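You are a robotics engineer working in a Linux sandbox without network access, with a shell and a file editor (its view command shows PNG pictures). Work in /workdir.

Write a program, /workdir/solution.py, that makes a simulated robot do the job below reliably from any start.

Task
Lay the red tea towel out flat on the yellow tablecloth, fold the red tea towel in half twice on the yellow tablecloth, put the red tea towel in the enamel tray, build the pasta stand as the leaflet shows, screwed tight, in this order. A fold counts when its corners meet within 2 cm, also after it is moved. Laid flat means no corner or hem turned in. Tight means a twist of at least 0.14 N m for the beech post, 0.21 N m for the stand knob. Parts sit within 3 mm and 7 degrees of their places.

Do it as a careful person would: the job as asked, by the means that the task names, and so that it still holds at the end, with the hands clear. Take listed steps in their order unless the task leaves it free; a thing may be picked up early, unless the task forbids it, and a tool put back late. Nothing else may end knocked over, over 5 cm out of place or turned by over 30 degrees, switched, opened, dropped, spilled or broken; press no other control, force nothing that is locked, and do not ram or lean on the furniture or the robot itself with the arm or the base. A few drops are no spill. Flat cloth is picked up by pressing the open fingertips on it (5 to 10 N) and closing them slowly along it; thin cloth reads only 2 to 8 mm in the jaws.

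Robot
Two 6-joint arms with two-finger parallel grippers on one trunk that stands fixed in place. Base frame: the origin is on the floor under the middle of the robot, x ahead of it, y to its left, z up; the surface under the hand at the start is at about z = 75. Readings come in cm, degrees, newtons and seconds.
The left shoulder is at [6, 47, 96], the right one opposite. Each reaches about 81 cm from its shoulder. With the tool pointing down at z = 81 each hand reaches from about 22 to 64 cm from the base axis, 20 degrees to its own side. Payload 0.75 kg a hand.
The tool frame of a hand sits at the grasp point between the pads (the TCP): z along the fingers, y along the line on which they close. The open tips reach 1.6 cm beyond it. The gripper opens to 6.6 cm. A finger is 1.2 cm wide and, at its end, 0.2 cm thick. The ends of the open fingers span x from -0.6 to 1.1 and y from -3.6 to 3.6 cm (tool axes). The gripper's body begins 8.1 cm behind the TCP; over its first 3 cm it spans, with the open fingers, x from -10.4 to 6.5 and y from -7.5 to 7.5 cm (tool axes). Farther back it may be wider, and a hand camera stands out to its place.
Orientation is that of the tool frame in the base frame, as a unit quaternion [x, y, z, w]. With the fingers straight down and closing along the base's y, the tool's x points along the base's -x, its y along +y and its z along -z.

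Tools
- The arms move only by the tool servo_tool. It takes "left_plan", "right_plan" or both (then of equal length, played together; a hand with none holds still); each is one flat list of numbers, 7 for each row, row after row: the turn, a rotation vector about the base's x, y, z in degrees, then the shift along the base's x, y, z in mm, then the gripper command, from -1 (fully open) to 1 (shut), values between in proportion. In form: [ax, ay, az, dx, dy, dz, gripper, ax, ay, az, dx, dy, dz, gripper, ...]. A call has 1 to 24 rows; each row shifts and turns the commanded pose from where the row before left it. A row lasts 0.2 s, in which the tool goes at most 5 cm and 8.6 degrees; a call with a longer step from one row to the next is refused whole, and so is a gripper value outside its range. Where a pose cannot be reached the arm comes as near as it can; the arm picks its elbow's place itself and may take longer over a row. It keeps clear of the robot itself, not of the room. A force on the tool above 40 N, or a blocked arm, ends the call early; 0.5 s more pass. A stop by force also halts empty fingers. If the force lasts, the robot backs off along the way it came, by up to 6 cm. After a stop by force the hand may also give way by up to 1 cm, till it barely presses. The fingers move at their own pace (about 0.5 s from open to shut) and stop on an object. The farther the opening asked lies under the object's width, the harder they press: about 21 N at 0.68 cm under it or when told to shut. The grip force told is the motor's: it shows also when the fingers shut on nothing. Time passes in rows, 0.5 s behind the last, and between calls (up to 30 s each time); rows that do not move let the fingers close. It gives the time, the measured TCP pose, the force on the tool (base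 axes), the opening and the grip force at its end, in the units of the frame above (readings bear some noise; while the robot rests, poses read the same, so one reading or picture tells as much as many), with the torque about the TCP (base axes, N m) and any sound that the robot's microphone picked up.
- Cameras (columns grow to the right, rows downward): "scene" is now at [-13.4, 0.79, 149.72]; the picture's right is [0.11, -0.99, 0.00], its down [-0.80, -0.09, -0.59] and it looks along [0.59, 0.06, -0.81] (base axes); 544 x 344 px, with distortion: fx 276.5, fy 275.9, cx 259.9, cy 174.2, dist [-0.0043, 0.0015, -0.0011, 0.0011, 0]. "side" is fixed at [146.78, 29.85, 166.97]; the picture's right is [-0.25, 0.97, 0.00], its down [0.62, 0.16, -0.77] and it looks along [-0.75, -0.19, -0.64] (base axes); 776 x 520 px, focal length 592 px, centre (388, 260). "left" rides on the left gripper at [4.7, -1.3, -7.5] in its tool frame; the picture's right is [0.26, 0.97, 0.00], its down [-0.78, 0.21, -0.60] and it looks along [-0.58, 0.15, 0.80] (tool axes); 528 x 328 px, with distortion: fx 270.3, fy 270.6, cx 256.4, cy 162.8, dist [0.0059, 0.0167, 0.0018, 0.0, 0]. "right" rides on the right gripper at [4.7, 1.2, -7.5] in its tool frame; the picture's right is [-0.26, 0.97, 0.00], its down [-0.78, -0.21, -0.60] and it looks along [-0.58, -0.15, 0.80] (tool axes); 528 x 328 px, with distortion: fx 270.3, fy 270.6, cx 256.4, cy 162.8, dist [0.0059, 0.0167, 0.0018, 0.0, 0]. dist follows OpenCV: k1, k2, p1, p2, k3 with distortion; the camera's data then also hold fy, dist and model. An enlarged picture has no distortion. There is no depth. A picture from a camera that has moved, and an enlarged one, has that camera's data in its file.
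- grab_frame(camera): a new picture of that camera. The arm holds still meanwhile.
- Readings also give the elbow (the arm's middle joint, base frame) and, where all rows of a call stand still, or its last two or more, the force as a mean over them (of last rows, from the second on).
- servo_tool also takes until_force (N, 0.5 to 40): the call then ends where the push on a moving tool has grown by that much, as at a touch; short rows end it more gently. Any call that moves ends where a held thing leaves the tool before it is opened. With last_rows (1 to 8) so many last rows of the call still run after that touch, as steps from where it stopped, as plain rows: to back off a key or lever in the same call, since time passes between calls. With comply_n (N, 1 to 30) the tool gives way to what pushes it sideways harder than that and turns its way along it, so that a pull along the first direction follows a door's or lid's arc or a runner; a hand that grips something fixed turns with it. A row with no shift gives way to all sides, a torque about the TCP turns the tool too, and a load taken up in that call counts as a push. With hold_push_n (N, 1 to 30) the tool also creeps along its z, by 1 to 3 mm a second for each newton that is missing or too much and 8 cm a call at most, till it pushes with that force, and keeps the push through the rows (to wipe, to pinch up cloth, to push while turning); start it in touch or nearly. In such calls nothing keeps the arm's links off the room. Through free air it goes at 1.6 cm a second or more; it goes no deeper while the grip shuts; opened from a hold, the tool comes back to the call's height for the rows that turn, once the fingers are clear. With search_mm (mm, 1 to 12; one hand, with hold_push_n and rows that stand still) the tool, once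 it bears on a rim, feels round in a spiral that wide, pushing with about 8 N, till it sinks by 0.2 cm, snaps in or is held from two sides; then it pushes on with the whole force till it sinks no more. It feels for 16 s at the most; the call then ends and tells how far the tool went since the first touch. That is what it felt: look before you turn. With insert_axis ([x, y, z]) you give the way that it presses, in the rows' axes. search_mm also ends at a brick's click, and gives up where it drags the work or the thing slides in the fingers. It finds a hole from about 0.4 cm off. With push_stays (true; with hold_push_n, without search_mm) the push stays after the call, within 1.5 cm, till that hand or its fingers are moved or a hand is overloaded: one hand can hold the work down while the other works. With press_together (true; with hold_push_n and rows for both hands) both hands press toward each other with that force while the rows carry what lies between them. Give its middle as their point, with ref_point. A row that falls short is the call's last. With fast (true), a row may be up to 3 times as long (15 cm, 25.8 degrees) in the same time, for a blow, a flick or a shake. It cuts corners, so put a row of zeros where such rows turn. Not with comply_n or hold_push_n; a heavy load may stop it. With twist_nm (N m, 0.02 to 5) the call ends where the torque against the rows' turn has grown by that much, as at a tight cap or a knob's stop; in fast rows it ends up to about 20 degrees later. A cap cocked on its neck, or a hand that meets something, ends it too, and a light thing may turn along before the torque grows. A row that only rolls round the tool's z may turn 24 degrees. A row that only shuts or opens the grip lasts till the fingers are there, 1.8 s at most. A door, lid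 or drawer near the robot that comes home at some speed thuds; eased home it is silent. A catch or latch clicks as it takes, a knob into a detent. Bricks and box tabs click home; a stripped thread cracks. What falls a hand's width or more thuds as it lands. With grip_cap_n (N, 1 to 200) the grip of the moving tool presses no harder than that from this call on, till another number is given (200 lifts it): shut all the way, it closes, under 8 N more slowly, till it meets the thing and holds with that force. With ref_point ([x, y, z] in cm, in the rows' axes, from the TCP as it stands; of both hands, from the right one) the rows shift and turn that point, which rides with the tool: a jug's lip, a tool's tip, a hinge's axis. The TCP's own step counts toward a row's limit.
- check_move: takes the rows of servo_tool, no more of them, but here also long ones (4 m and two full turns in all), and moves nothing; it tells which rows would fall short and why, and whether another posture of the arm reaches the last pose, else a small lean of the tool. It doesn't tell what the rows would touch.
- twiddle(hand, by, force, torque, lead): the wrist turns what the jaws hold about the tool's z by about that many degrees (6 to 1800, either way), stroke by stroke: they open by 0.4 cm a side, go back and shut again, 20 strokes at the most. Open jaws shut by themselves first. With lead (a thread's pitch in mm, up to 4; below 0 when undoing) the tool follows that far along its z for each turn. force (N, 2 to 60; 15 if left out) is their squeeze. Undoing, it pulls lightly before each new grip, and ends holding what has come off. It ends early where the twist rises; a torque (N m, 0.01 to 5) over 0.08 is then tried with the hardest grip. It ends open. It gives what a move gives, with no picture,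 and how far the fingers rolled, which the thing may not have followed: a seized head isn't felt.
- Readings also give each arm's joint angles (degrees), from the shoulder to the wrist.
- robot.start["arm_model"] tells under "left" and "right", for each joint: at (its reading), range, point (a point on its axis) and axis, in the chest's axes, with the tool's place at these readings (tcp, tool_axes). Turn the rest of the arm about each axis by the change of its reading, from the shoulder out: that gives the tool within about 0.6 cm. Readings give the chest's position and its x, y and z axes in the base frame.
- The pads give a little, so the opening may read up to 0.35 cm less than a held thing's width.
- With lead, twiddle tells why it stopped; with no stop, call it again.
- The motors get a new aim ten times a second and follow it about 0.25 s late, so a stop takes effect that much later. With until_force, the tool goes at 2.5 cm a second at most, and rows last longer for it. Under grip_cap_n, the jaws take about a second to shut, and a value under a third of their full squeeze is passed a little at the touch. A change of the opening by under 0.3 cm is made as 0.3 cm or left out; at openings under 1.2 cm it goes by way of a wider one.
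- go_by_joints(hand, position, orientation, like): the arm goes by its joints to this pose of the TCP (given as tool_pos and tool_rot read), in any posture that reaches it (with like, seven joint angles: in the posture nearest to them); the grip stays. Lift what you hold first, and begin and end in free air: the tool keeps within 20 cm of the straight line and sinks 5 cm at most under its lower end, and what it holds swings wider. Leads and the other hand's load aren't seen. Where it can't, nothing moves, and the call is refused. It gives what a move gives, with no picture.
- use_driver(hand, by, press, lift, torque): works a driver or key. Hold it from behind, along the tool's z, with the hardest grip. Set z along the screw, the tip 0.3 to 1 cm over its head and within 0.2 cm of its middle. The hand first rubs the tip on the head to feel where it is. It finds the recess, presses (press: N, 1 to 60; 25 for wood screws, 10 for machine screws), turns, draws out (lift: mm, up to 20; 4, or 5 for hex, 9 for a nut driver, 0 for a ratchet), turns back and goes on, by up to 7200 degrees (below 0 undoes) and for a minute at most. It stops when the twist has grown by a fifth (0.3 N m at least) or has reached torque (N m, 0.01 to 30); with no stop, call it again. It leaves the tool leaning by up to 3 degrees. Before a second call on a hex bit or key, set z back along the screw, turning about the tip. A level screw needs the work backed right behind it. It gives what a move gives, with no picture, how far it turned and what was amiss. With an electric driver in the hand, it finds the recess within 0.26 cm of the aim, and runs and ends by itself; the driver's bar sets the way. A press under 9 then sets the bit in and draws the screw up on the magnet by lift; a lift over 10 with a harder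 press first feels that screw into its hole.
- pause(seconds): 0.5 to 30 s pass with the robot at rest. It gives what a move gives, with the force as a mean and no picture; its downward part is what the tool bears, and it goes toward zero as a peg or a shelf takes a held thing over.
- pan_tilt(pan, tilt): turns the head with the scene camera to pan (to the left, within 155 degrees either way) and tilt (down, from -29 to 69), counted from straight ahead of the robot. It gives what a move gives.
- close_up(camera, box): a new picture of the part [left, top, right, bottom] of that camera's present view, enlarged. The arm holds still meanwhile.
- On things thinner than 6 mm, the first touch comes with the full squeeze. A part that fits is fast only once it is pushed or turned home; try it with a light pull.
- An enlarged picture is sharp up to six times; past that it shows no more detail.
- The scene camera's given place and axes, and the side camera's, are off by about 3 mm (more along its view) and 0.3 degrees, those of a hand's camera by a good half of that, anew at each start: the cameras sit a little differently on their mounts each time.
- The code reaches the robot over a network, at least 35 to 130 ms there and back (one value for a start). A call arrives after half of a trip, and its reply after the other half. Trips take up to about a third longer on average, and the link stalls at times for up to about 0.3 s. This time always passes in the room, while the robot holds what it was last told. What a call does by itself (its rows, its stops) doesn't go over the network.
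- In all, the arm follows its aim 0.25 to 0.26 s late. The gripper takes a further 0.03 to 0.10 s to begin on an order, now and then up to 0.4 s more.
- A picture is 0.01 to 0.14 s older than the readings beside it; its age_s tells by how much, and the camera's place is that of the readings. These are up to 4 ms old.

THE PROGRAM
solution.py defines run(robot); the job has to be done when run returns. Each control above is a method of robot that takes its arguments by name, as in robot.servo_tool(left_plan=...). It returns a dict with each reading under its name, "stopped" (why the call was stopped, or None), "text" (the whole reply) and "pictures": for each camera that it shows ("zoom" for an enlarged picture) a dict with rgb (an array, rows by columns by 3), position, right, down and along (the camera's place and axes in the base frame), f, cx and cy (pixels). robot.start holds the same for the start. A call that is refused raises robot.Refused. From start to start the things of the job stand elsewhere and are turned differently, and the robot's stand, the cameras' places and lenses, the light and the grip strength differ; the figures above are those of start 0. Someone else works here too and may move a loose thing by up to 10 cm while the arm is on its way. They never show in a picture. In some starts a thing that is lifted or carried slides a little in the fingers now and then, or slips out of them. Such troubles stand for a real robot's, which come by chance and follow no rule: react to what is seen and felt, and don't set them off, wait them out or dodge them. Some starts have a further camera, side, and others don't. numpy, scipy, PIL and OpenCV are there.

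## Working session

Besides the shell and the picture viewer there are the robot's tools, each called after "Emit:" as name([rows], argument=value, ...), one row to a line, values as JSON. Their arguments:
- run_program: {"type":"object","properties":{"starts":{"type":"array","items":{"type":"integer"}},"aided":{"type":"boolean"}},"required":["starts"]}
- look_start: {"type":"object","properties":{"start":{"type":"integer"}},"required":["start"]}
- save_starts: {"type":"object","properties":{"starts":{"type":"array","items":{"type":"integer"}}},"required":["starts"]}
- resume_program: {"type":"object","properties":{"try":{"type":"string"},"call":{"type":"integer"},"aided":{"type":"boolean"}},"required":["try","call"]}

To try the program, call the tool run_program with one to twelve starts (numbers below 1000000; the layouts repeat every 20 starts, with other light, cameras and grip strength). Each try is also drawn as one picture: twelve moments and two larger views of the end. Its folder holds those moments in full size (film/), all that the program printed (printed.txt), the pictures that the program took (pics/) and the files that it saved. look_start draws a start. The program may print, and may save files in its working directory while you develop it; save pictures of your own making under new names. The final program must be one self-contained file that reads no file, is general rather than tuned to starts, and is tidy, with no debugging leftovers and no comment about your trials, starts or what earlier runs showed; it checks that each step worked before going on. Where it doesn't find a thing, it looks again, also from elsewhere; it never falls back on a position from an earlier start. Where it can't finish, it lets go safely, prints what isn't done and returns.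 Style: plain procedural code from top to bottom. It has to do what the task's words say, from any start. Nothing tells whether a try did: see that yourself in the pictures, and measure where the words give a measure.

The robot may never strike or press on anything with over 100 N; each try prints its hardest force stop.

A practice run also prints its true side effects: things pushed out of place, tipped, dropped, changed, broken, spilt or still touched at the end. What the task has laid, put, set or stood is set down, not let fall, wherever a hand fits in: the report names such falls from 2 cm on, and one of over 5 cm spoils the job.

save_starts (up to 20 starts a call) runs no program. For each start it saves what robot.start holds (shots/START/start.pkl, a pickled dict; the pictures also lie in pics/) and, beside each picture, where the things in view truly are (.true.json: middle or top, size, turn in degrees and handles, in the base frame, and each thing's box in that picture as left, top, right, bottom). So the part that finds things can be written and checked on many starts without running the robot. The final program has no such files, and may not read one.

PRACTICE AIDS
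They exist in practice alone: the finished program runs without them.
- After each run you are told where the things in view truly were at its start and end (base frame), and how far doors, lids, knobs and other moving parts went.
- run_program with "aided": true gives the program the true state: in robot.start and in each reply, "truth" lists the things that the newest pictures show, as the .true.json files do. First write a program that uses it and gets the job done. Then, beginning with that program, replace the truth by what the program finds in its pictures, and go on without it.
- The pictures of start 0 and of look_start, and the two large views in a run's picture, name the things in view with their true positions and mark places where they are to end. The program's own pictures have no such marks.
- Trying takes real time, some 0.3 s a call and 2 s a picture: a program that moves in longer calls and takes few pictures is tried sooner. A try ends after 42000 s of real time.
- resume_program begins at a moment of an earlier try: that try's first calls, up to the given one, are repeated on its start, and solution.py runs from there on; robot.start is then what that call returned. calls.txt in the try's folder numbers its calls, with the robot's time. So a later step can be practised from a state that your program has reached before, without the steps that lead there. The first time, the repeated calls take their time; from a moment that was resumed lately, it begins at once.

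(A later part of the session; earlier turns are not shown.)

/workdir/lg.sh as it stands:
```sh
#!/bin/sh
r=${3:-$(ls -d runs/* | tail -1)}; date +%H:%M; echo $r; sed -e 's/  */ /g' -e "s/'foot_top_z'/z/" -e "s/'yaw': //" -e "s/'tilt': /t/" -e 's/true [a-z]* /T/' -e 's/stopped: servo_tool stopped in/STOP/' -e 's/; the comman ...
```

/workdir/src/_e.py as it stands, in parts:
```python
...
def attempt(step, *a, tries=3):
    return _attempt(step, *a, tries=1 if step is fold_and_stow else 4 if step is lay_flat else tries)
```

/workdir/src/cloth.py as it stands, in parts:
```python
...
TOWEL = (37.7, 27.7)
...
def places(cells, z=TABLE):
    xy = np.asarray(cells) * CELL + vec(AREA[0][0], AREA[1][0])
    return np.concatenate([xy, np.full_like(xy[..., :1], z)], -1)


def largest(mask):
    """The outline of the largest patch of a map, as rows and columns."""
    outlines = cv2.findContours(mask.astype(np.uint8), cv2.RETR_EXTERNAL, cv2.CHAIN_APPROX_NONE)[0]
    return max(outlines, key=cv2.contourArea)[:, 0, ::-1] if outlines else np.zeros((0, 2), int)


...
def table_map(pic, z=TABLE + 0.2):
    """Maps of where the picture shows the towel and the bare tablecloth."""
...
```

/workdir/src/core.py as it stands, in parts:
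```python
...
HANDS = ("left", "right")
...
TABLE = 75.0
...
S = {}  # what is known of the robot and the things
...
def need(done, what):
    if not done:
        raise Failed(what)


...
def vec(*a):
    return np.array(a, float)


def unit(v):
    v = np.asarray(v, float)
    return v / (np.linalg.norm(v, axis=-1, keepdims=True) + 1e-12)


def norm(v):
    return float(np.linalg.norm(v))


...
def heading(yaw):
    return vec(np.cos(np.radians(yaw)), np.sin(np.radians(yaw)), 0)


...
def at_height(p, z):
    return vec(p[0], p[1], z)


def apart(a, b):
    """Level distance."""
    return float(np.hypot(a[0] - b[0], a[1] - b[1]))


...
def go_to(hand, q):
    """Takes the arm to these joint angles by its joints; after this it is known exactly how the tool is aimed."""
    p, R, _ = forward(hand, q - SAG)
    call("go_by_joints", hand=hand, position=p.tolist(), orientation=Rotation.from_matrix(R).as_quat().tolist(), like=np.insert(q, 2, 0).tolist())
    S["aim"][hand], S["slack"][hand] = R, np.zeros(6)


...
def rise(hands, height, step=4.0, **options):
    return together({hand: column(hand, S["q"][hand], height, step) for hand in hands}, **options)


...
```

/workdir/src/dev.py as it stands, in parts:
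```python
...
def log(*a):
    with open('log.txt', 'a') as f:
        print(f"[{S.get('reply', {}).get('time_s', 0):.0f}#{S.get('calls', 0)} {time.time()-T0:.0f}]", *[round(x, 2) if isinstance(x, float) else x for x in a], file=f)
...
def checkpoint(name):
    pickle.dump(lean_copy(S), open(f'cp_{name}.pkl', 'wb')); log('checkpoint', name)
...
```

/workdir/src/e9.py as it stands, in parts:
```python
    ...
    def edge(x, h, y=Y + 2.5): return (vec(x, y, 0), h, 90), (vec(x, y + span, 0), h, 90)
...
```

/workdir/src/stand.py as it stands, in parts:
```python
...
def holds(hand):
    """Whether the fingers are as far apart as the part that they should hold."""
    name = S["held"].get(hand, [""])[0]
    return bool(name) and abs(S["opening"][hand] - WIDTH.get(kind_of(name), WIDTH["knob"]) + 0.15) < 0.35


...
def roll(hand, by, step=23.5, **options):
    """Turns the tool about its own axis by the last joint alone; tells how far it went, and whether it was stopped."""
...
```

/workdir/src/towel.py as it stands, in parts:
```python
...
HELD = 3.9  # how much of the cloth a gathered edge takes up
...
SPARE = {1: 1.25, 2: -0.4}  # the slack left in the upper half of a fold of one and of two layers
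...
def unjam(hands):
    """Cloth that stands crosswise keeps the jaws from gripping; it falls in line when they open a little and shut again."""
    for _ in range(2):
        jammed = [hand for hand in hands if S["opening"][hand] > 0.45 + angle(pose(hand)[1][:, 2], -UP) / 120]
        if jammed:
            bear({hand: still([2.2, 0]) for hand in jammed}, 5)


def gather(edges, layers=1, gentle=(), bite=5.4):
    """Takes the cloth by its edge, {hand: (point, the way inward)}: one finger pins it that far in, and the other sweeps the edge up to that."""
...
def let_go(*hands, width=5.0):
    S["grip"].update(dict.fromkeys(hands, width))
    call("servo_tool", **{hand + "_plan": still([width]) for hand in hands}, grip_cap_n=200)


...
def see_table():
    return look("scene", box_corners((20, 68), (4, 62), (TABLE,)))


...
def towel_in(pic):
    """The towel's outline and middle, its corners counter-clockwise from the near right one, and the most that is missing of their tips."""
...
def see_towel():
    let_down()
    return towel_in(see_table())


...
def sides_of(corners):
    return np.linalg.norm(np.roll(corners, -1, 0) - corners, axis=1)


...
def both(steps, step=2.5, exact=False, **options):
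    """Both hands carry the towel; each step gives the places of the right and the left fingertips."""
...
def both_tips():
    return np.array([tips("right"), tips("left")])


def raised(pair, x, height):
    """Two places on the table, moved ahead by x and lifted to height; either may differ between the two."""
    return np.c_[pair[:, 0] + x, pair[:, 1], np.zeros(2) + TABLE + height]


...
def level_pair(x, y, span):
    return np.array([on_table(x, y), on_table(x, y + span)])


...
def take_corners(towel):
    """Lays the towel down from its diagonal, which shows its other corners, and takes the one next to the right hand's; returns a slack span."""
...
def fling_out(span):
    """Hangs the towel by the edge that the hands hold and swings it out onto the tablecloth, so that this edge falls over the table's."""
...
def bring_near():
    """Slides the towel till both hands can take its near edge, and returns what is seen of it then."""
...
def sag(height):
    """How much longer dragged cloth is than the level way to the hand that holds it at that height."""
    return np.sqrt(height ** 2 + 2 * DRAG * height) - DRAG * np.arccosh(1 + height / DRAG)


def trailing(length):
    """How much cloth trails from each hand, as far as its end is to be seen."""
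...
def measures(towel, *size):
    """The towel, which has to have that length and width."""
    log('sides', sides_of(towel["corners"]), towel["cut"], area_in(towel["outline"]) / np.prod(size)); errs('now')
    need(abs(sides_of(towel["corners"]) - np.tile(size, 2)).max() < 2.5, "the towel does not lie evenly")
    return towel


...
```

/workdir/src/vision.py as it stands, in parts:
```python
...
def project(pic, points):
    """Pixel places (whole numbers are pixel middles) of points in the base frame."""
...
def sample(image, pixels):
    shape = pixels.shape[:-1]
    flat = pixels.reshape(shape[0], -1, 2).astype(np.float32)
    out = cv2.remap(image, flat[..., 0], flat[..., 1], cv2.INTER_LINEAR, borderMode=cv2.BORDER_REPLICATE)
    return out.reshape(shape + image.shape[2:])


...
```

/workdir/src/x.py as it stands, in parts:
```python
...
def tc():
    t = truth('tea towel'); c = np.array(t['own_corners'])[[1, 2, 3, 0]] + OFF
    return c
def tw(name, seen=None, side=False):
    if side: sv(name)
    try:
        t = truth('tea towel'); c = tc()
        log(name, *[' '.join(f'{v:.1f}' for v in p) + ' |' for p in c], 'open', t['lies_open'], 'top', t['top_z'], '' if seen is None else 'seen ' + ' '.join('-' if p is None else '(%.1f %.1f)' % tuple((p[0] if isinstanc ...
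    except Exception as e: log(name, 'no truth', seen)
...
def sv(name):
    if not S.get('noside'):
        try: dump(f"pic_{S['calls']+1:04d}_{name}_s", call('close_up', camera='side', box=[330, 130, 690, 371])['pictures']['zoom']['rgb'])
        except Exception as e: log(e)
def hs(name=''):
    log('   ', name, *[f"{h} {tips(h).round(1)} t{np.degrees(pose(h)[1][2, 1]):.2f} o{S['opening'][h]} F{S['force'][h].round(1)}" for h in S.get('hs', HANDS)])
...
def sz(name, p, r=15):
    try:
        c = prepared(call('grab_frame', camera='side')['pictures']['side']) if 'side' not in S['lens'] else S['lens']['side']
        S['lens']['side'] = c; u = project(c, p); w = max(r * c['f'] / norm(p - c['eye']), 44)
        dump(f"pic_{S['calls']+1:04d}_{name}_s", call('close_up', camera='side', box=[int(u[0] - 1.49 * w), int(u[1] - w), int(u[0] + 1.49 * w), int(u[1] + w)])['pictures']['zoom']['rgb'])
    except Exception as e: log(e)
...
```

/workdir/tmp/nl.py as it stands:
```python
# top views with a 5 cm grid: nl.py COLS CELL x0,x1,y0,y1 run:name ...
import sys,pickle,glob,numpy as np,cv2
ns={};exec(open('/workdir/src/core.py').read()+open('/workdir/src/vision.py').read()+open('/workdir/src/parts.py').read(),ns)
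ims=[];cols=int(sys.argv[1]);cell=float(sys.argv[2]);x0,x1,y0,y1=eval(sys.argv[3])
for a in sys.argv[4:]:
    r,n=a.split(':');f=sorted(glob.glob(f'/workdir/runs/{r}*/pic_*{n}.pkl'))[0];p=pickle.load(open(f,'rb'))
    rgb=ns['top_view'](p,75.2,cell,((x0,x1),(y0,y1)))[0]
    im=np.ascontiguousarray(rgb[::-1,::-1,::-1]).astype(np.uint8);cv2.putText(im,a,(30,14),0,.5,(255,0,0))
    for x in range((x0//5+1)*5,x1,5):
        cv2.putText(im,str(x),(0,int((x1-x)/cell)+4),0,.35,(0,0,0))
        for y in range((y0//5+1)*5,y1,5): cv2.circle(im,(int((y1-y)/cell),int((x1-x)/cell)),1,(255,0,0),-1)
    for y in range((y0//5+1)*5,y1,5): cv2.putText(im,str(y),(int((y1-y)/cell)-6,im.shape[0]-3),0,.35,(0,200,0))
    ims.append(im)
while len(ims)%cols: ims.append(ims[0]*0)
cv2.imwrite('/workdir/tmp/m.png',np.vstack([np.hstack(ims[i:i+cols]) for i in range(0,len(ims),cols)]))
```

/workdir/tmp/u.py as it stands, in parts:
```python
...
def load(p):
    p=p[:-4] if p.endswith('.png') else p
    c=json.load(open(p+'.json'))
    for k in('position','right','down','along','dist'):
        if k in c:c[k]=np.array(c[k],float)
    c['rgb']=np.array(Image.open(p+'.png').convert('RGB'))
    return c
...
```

View /workdir/tmp/m.png

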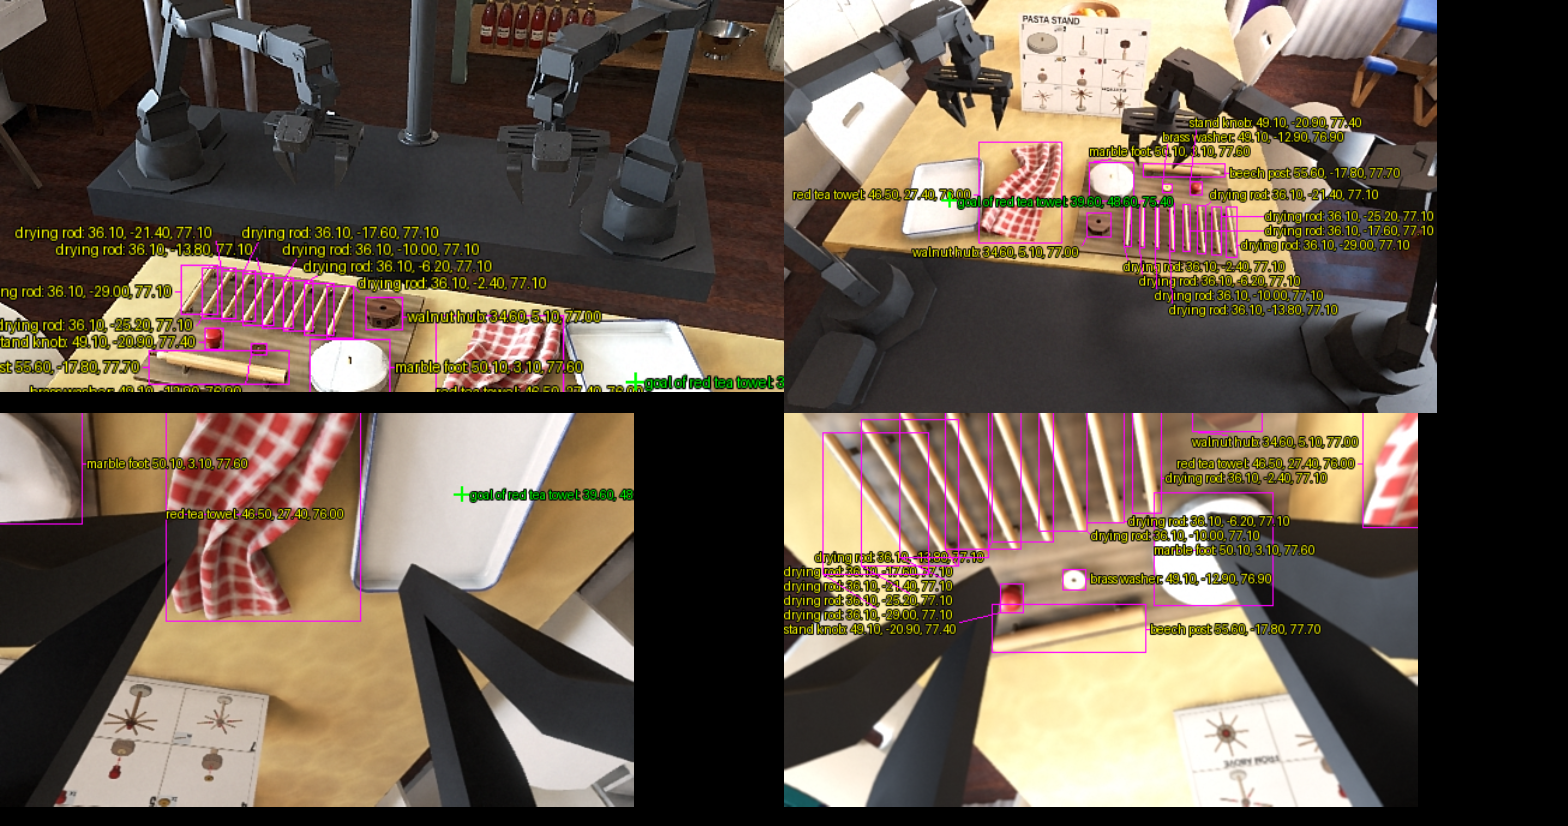

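```bash
cd /workdir && for r in 061_start0 062_start0 070_start0 072_start0 075_start1 075_start2; do echo $r; grep " drawn [0-9]\| over [0-9\[l]" runs/$r/log.txt | sed -e 's/ F\[[^]]*\]//g' -e 's/^\[[^]]*\]//' -e 's/  */ /g' -e 's/ | /|/g' -e 's/|open.*//' | tail -5; grep -A2 " over [0-9]" runs/$r/log.txt | grep "seen\|rel" | head -1 | sed -e 's/^\[[^]]*\]//' -e 's/ | /|/g'; done; grep " drawn [0-9]" runs/075_start2/log.txt | head -3
```

```text
061_start0
 over left [21.7 40.3 79. ] t10.06 o0.25 right [21.1 15. 78.3] t-4.48 o0.22
 over 21.1 13.8 78.3|20.9 14.9 67.3|21.6 42.1 68.5|21.9 41.9 80.8
 seen 21.4 14.2 69.6|21.2 14.8 67.2|21.6 42.0 67.7|20.5 41.0 67.8|open 0.37 top 77.0 seen (21.8 14.6) (33.6 14.6) (33.6 42.4) (21.8 41.2)
062_start0
 over [8.7 7.6] hang [34.65 32.69]
 drawn 47.4 14.9 85.8|20.5 14.4 69.7|21.7 41.9 69.2|42.7 43.1 86.3
 over [5.2 8.2] hang [34.59 33.56]
 over left [20.4 41. 79.1] t13.60 o0.29 right [21.2 15. 78.4] t-5.32 o0.18
 over 21.3 14.7 78.2|21.2 14.2 69.5|21.4 41.5 67.4|20.3 43.1 79.4
 seen 21.5 14.8 68.9|21.7 14.2 69.2|21.4 41.5 67.3|20.7 42.2 66.7|open 0.36 top 77.2 seen (21.8 14.4) (34.6 15.4) (32.6 43.4) (21.8 42.0)
070_start0
 over [6.6 7.3] hang [22.81 24.52]
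 drawn 40.0 30.9 84.4|39.7 30.4 83.9|19.9 31.1 71.5|20.6 32.5 71.5
 over [4.2 4.4] hang [22.22 23.76]
 over left [22.8 28.7 78.2] t-0.27 o0.29 right [24.4 15.3 78.2] t-7.57 o0.43
 over 22.5 30.9 81.9|22.4 30.4 81.4|20.3 30.9 70.6|21.0 32.2 70.7
 seen 19.9 31.6 73.1|20.2 31.1 72.7|20.1 30.9 70.6|20.9 32.2 70.6|open 0.23 top 77.1 seen (21.8 13.2) (31.8 13.4) (31.8 32.0) (21.8 31.4)
072_start0
 over [5.5 6. ] hang [22.27 23.78]
 drawn 38.6 31.1 81.9|39.2 30.4 81.1|20.7 30.9 69.6|21.2 32.4 69.9
 over [5.4 5.8] hang [22.61 24.45]
 over left [20.5 28.6 78.8] t-0.86 o0.29 right [21.3 14.9 78.1] t-4.89 o0.5
 over 19.6 30.9 79.6|20.5 30.4 78.8|20.4 30.4 68.5|21.0 31.9 68.9
 seen 20.4 30.9 67.8|20.7 30.4 67.5|21.4 30.9 67.2|21.6 32.5 68.1|open 0.17 top 77.3 seen (22.0 13.0) (28.6 13.4) (28.4 31.8) (22.0 31.0)
075_start1
 over [5.5 5.9] hang [34.1 35.02]
 drawn 47.7 14.3 84.5|20.7 12.4 73.8|20.3 40.2 73.5|48.5 39.2 86.1
 over [4.8 5.1] hang [34. 34.89]
 over left [21.1 38.5 77.5] t9.05 o0.25 right [22.3 15.1 77.3] t-6.42 o0.28
 over 22.5 13.8 77.5|20.6 12.4 74.0|20.2 40.2 73.5|21.2 39.1 79.3
 seen 21.8 12.4 66.9|21.5 12.2 73.1|21.1 40.0 71.9|20.8 39.0 65.4|open 0.38 top 76.9 seen (21.8 12.4) (35.5 11.7) (33.5 40.1) (21.6 39.1)
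075_start2
 over [3.1 3.9] hang [19.69 23. ]
 drawn 33.1 11.4 75.1|41.1 29.6 78.3|20.2 32.4 72.5|20.1 23.4 68.2
 over [3.1 3.2] hang [19.65 23.05]
 over left [22.6 29.7 77.1] t0.11 o0.35 right [25.9 15.4 77.1] t-11.46 o0.29
 over 23.6 10.9 75.1|22.9 29.8 77.1|22.1 28.6 57.5|21.7 22.2 57.6
 seen 23.6 14.8 75.4|21.6 10.9 71.1|21.9 38.5 69.2|20.3 39.9 72.2|open 0.45 top 78.2 seen (21.4 11.2) (36.6 11.8) (36.2 40.4) (21.3 40.3)
[245#143 382] drawn 44.6 15.8 85.2 | 21.6 9.8 70.2 | 21.4 37.2 67.3 | 45.0 41.0 84.6 | open 0.67 top 86.4 
[246#145 387] drawn 45.0 15.8 85.2 | 21.2 9.9 70.5 | 21.7 37.2 67.4 | 46.4 41.0 84.4 | open 0.68 top 86.2 
[248#147 391] drawn 45.3 15.8 85.2 | 21.8 11.1 71.1 | 22.1 38.5 69.3 | 47.6 41.0 84.4 | open 0.7 top 86.2 
```

```bash
cd /workdir && ls runs/075_start*/ | grep "_s.pkl"; python3 tmp/nl.py 4 0.035 21,33,8,20 075_start2:0104_scene 075_start2:0112_scene 075_start2:0124_scene 075_start1:0102_scene; cp tmp/m.png tmp/m1.png;  python3 tmp/nl.py 2 0.05 48,66,8,42 075_start2:0124_scene 075_start1:0102_scene; python3 - <<'E'
import cv2,numpy as np
a,b=cv2.imread('/workdir/tmp/m1.png'),cv2.imread('/workdir/tmp/m.png');W=max(a.shape[1],b.shape[1])
cv2.imwrite('/workdir/tmp/m.png',np.vstack([np.pad(i,((0,0),(0,W-i.shape[1]),(0,0))) for i in (a,b)]))
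E
```

```text
pic_0090_hang_s.pkl
pic_0104_flat_s.pkl
pic_0145_fold_s.pkl
pic_0100_hang_s.pkl
pic_0114_flat_s.pkl
pic_0161_fold_s.pkl
```

View /workdir/tmp/m.png

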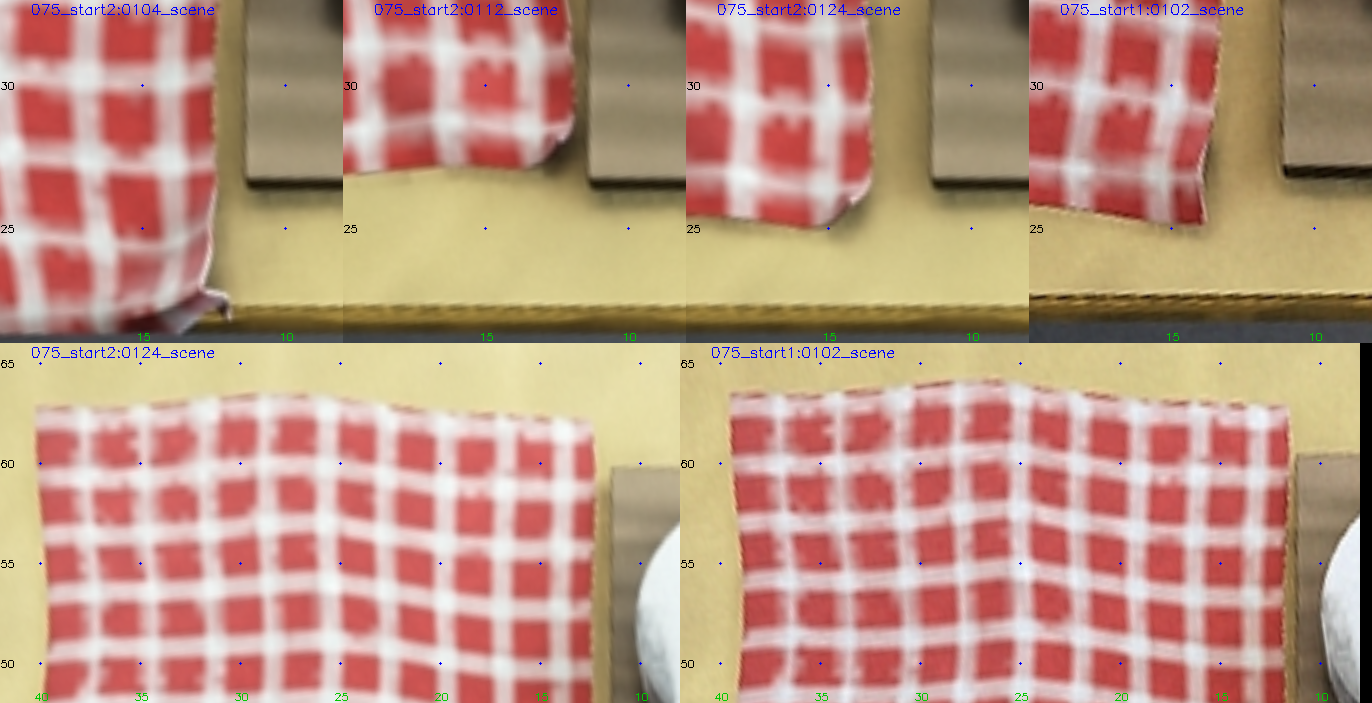

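```bash
cd /workdir
python3 - <<'E'
import sys;sys.path.append('/workdir/tmp');from ed import F
with F('cloth') as f:
    f.fn('stripes','''
def stripes(pic, edge, way, length):
    """How pale and how blue five bands are, at each mm of that length from the line between two points on."""
    start = at_height(edge[0], TABLE + 0.2) + np.outer(np.linspace(0.04, 0.96, 100), edge[1] - edge[0])
    grid = start + np.arange(0, length, 0.1)[:, None, None] * way
    r, g, b = np.log(sample(pic["rgb"].astype(np.float32) + 6, project(pic, grid))).reshape(len(grid), 5, -1, 3).mean(2).T
    return g - r, b - g


def pattern_of(towel):
    """The towel's pattern in five bands, each from its far edge to its near one."""
    c = towel["corners"]
    way = unit(c[0] + c[3] - c[1] - c[2])
    pattern = []
    for pale, blue in zip(*stripes(towel["pic"], c[1:3] - 3 * way, way, sides_of(c)[::2].max() + 6)):
        off = np.r_[np.flatnonzero(blue < (blue[:8].mean() + np.median(blue)) / 2), 0, len(blue)]
        pattern.append(pale[off[off < 80].max() + 1:off[off > len(blue) - 80].min()].copy())
    log('pattern', [len(band) for band in pattern])
    return pattern
''')
    f.fn('place_in','''
def place_in(pattern, piece, guess):
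    """Where, near guess, a piece of the pattern begins at the right and at the left side."""
    found = {}
    for band, beside in ((2, None), (1, 2), (0, 1), (3, 2), (4, 3)):
        match = cv2.matchTemplate(pattern[band].copy(), piece[band].copy(), cv2.TM_CCOEFF_NORMED).ravel()
        found[band] = 0.1 * np.argmax(match - 0.1 * (0.1 * np.arange(len(match)) - found.get(beside, guess)) ** 2)
    log('bands', vec(*[found[k] for k in range(5)]), 'guess', guess)
    return vec(found[0], found[4])
''')
    f.rep('''def free_area(m):''','''def sides_of(corners):
    return np.linalg.norm(np.roll(corners, -1, 0) - corners, axis=1)


def free_area(m):''')
with F('towel') as f:
    f.fn('sides_of','')
    f.rep('''HELD = 3.9  # how much of the cloth a gathered edge takes up
''','''INSET = 1.6  # how far from its ends an edge is held
''')
    f.rep('''def take_edge(towel, inset, bite, layers=1, gentle=()):
    """Both hands gather the near edge at its ends, the left one that far inside, and lift it; returns how much of it lies between them."""''',
'''def take_edge(towel, bite, layers=1, rolled=False):
    """Both hands gather the near edge at its ends, the left of which may be rolled in, and lift it."""''')
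    f.rep('''    right, left = corners[0] + (1.5 + beside[(abs(ahead - bite) < 1) & (beside < 4)].max(initial=0)) * v, corners[3] - inset * v
    gather(dict(right=(right, u), left=(left, u)), layers, gentle, bite)
    unjam([hand for hand in HANDS if hand not in gentle])
''','''    right = corners[0] + (INSET + beside[(abs(ahead - bite) < 1) & (beside < 4)].max(initial=0)) * v
    gather(dict(right=(right, u), left=(corners[3] - (INSET + 0.6 * rolled) * v, u)), layers, HANDS[:rolled], bite)
    unjam(HANDS[rolled:])
''')
    f.rep('''    return apart(right, left)
''','')
    f.rep('''        fling_out(take_edge(bring_near(), 2.2, 5.4, gentle=("left",)) - 0.5 if S["shakes"] else take_corners(towel))
''','''        if S["shakes"]:
            take_edge(bring_near(), 5.4, rolled=True)
        else:
            take_corners(towel)
        fling_out()
''')
    f.rep('''    return 18
''','')
    f.rep("""right hand's; returns a slack span.""","""right hand's.""")
    f.rep('def fling_out(span):','def fling_out():')
    f.rep('level_pair(3.7, 2.2, span)','level_pair(3.7, 3, min(apart(*both_tips()), 20))')
    f.rep('''    return np.where(abs(length - hang - HELD) < 2, hang, length - HELD)''','''    return np.where(abs(length - 4.3 - hang) < 3.5, hang, length - 4.3) - 0.4''')
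    f.fn('hang_up','''
def hang_up(towel, length, width, layers):
    """Hangs the towel by its near edge; returns the places on the table's edge for the two hands, and about how much cloth hangs from each."""
    take_edge(towel, 5.1 + 0.4 * layers, layers)
    hang = trailing(length)
    pair = level_pair(-0.5, 4.3, max(sides_of(towel["corners"])[3], width + 0.5 - 0.5 * layers) - 2 * INSET - 0.2 - 0.3 * layers)
    both([raised(pair, 6, 0.45 * hang), raised(pair, 6, 0.75 * hang), raised(pair, 3, hang + 3)], 3)
    hs('hang'); tw('hang', None, 0)
    return pair, hang
''')
    f.fn('overhang','''
def overhang(pattern, guess):
    """Where the towel's sides cross the table's edge, and how much of each hangs over it, judged by the pattern."""
    pic, x = see_table(), S["edge"] - 0.5
    outline = places(largest(table_map(pic)["towel"]))
    beside = outline[abs(outline[:, 0] - x - 1.5) < 0.5, 1]
    need(len(beside) and np.ptp(beside) > 15, "the towel does not trail over the table's edge")
    sides = np.array([(x, beside.min(), TABLE), (x, beside.max(), TABLE)])
    return sides, place_in(pattern, stripes(pic, sides + heading(0), heading(0), 5)[0], np.mean(guess) + 1) - 1
''')
    f.fn('lay_down','''
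def lay_down(pair, hang, length, spare, pattern):
    """Lets the towel's end down beside the table and draws it out over that, till about as much hangs over as the hands hold of the other end.

    Returns where its sides lie, how much of each hangs over, and how much hangs from each hand.
    """
    dip, seen = np.max(length - hang) + spare + 4.5, []
    both([raised(pair, -2.1, hang + 2.5), raised(pair, -2.1, hang - dip)], 1.5, True)
    height = np.clip(0.45 * (hang.mean() - dip) - 2.3, 3.5, 10)
    run = hang - dip + 2.5 - sag(height)
    both([raised(pair, share * run, np.maximum(np.sqrt(1 - share ** 2) * (hang - dip - 1), height)) for share in (0.25, 0.5, 0.75, 0.9, 1)], 1.5, True)
    while True:
        drawn = both_tips()[:, 0] - pair[:, 0] + sag(both_tips()[:, 2] - TABLE)
        sides, over = overhang(pattern, hang - drawn)
        seen.append(over + drawn)
        hang = np.mean(seen[-2:], 0)
        pull = over - np.minimum(np.max(length - hang) - 0.2, length - hang + 1.7) - spare
        hs('drawn'); tw('drawn'); log('over', over, 'hang', seen[-1], 'sides', sides[:, 1])
        if len(seen) > 3 or pull.max() < 0.7 * (len(seen) > 1):
            need(over.min() > 0 and pull.max() < 2, "the towel trails askew")
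            return sides, over, hang
        both([both_tips() + np.outer(np.clip(pull, 0, 5), heading(0))], 1.0, True)
''')
    f.fn('lay_over','''
def lay_over(sides, top, crease, spare):
    """Comes back over the lower half and lets the edge fall over the table's."""
    inset = max(INSET, (apart(*sides) - apart(*both_tips())) / 2)
    way = [(back * top, height * top) for back, height in ((-0.3, 0.75), (0.2, 0.75), (0.5, 0.56), (0.72, 0.36))] + [(top - 1.9, 2.6), (top - spare, 2.4)]
    both([raised(sides + np.outer((inset, -inset), heading(90)), np.maximum(crease - back, -2.1), height) for back, height in way], 1.5, True)
    hs('over'); see_table(); tw('over')
    let_go(*HANDS, width=3)
    rise(HANDS, TABLE + 10, rest=0)
''')
    f.fn('fold','''
def fold(length, width, layers):
    """Folds the towel in half, with the crease at its far side."""
    towel = measures(bring_near(), length, width)
    pattern = pattern_of(towel)
    lengths = np.clip(vec(len(pattern[0]), len(pattern[4])) / 10, length, length + 2)
    sides, over, hang = lay_down(*hang_up(towel, length, width, layers), lengths, SPARE[layers], pattern)
    lay_over(sides, hang - lengths / 2, lengths / 2 - over, SPARE[layers])
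    top_check(pattern, lengths, over)
''')
    f.fn('patterns_of','')
    f.fn('fold_and_stow','''
def fold_and_stow():
    attempt(lay_flat, tries=8)
    attempt(fold, *TOWEL, 1)
    attempt(draw_up, TOWEL[0] / 2)
    checkpoint('fold1')
    attempt(turn_round)
    attempt(fold, TOWEL[1], TOWEL[0] / 2, 2)
    attempt(draw_up, TOWEL[1] / 2)
    checkpoint('fold2')
    attempt(draw_into_tray)
''')
    f.rep('''        sz('flat', vec(44, 28, 75), 22)
''','')
    f.rep("hs('hang'); sv('hang'); tw('hang', None, 0)","hs('hang'); tw('hang', None, 0)")
E
cat >> src/x.py <<'E'
def top_check(pattern, lengths, over):
    c = see_towel()['corners']; total = lengths - 2 * (c[1:3, 0] - S['edge'] + 0.5)
    sides, top = overhang([b[::-1] for b in pattern], total - 0.7 - over)
    log('TOP', top, 'bottom', over, 'total', total, 'sides', sides[:, 1])
def errs(name):
    t = tc(); d = {(a, b): t[a] - t[b] for a, b in ((0, 1), (3, 2), (0, 3), (1, 2), (0, 2), (1, 3))}
    d = {k: v for k, v in d.items() if norm(v) < 12}
    if d: log('   ERR', name, *[f"{a}{b}:{norm(v):.1f}({v[0]:.1f},{v[1]:.1f})" for (a, b), v in d.items()])
E
cat > tmp/p1.py <<'E'
import sys,pickle,numpy as np;sys.path.append('/workdir/tmp');import u
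np.set_printoptions(precision=2,suppress=True)
ns={};exec(''.join(open(f'/workdir/src/{p}.py').read() for p in('core','vision','parts','cloth','towel')),ns)
for k in('tw','hs','errs'):ns[k]=lambda *a:0
ns['log']=print;globals().update(ns)
P=lambda r,n:pickle.load(open(f'/workdir/runs/{r}/pic_{n:04d}_scene.pkl','rb'))
for r,e,a,bs in(('075_start1',22.5,105,((124,4.5),(130,2))),('075_start2',22.1,124,((143,6.5),(147,5)))):
    S['edge']=e;pat=pattern_of(towel_in(P(r,a)))
    for b,g in bs:
        ns['see_table']=lambda:P(r,b);s,o=overhang(pat,g);print(s[:,1],o)
E
python3 tmp/p1.py; grep " drawn [0-9]" runs/075_start1/log.txt
```

```text
pattern [374, 373, 378, 374, 372]
bands [5.4 6.  6.7 6.8 6.5] guess 5.5
[11.8 38.8] [4.4 5.5]
bands [3.  3.5 4.1 4.1 3.6] guess 3.0
[12.2 39.6] [2.  2.6]
pattern [369, 371, 374, 368, 370]
bands [6.6 7.3 8.2 8.4 8.5] guess 7.5
[11.  37.4] [5.6 7.5]
bands [5.2 5.7 6.5 6.6 6.4] guess 6.0
[11.2 38.4] [4.2 5.4]
[206#124 325] drawn 45.2 14.2 84.0 | 20.6 11.8 71.2 | 22.0 39.4 69.3 | 45.1 39.1 86.4 | open 0.69 top 86.4 
[208#126 330] drawn 47.4 14.2 84.0 | 20.2 12.3 73.5 | 20.2 40.0 72.4 | 47.9 39.2 86.0 | open 0.75 top 86.3 
[211#130 338] drawn 47.7 14.3 84.5 | 20.7 12.4 73.8 | 20.3 40.2 73.5 | 48.5 39.2 86.1 | open 0.77 top 87.0 
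```

```bash
cd /workdir && wc -l src/*.py && cat mk.sh build.py tl.sh
```

```text
    46 src/_e.py
   174 src/cloth.py
   414 src/core.py
    55 src/dev.py
    34 src/e1.py
    30 src/e10.py
    36 src/e11.py
    31 src/e12.py
    25 src/e13.py
    21 src/e14.py
    37 src/e15.py
    42 src/e16.py
    22 src/e17.py
    49 src/e18.py
    43 src/e19.py
    28 src/e2.py
    27 src/e20.py
    26 src/e21.py
     5 src/e22.py
    14 src/e23.py
     7 src/e24.py
     9 src/e25.py
     5 src/e26.py
    17 src/e27.py
     8 src/e28.py
    11 src/e29.py
    33 src/e3.py
    40 src/e4.py
    71 src/e5.py
    56 src/e6.py
    24 src/e7.py
    23 src/e8.py
    25 src/e9.py
    35 src/exp1.py
    26 src/exp2.py
    40 src/main.py
   222 src/parts.py
    13 src/s1.py
     5 src/s10.py
     8 src/s2.py
    27 src/s3.py
     8 src/s4.py
    16 src/s5.py
    14 src/s6.py
    44 src/s7.py
    11 src/s8.py
    10 src/s9.py
   597 src/stand.py
     5 src/t1.py
   517 src/towel.py
   355 src/vision.py
    49 src/x.py
  3490 total
#!/bin/sh
# mk.sh EXP [cp]: x.py + exp
cat src/x.py src/$1.py > src/_e.py && python3 build.py _e ${2:-runs/011_start0/cp_cal.pkl}
import sys,zlib,base64,pickle
# build.py exp [checkpoint.pkl]
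parts=['core','vision','parts','cloth','towel','stand','main']
import os
s=''.join(open(f'src/{p}.py').read() for p in parts if os.path.exists(f'src/{p}.py'))
if len(sys.argv)>1:
    st=''
    if len(sys.argv)>2:
        raw=open(sys.argv[2],'rb').read();st=base64.b64encode(zlib.compress(raw)).decode();print('call',pickle.loads(raw)['calls'])
    s+=open('src/dev.py').read()+f'STATE={st!r}\n'+open(f'src/{sys.argv[1]}.py').read()
open('solution.py','w').write(s);compile(s,'solution.py','exec')
#!/bin/sh
# towel log of the runs with that number
for r in runs/$1*; do ./lg.sh "exact\|stroked\| bear\| rim\|spread\|drawn left\|hang left\|taken left\|over left\|vacated [0-4]\.\|checkpoint\| tray \|bands\| taken \| drawn ${2:+\\|$2}" 400 $r | sed -e 's/ 75\.[0-4]//g' -e 's/ F\[[^]]*\]//g' -e 's/ | /|/g' -e 's/ top [0-9.]*//' | awk '{k=$0; sub(/^[^ ]* /,"",k); k=substr(k,1,45); if (k!=p && k!=q) print; q=p; p=k}' | cut -c1-170; done
```

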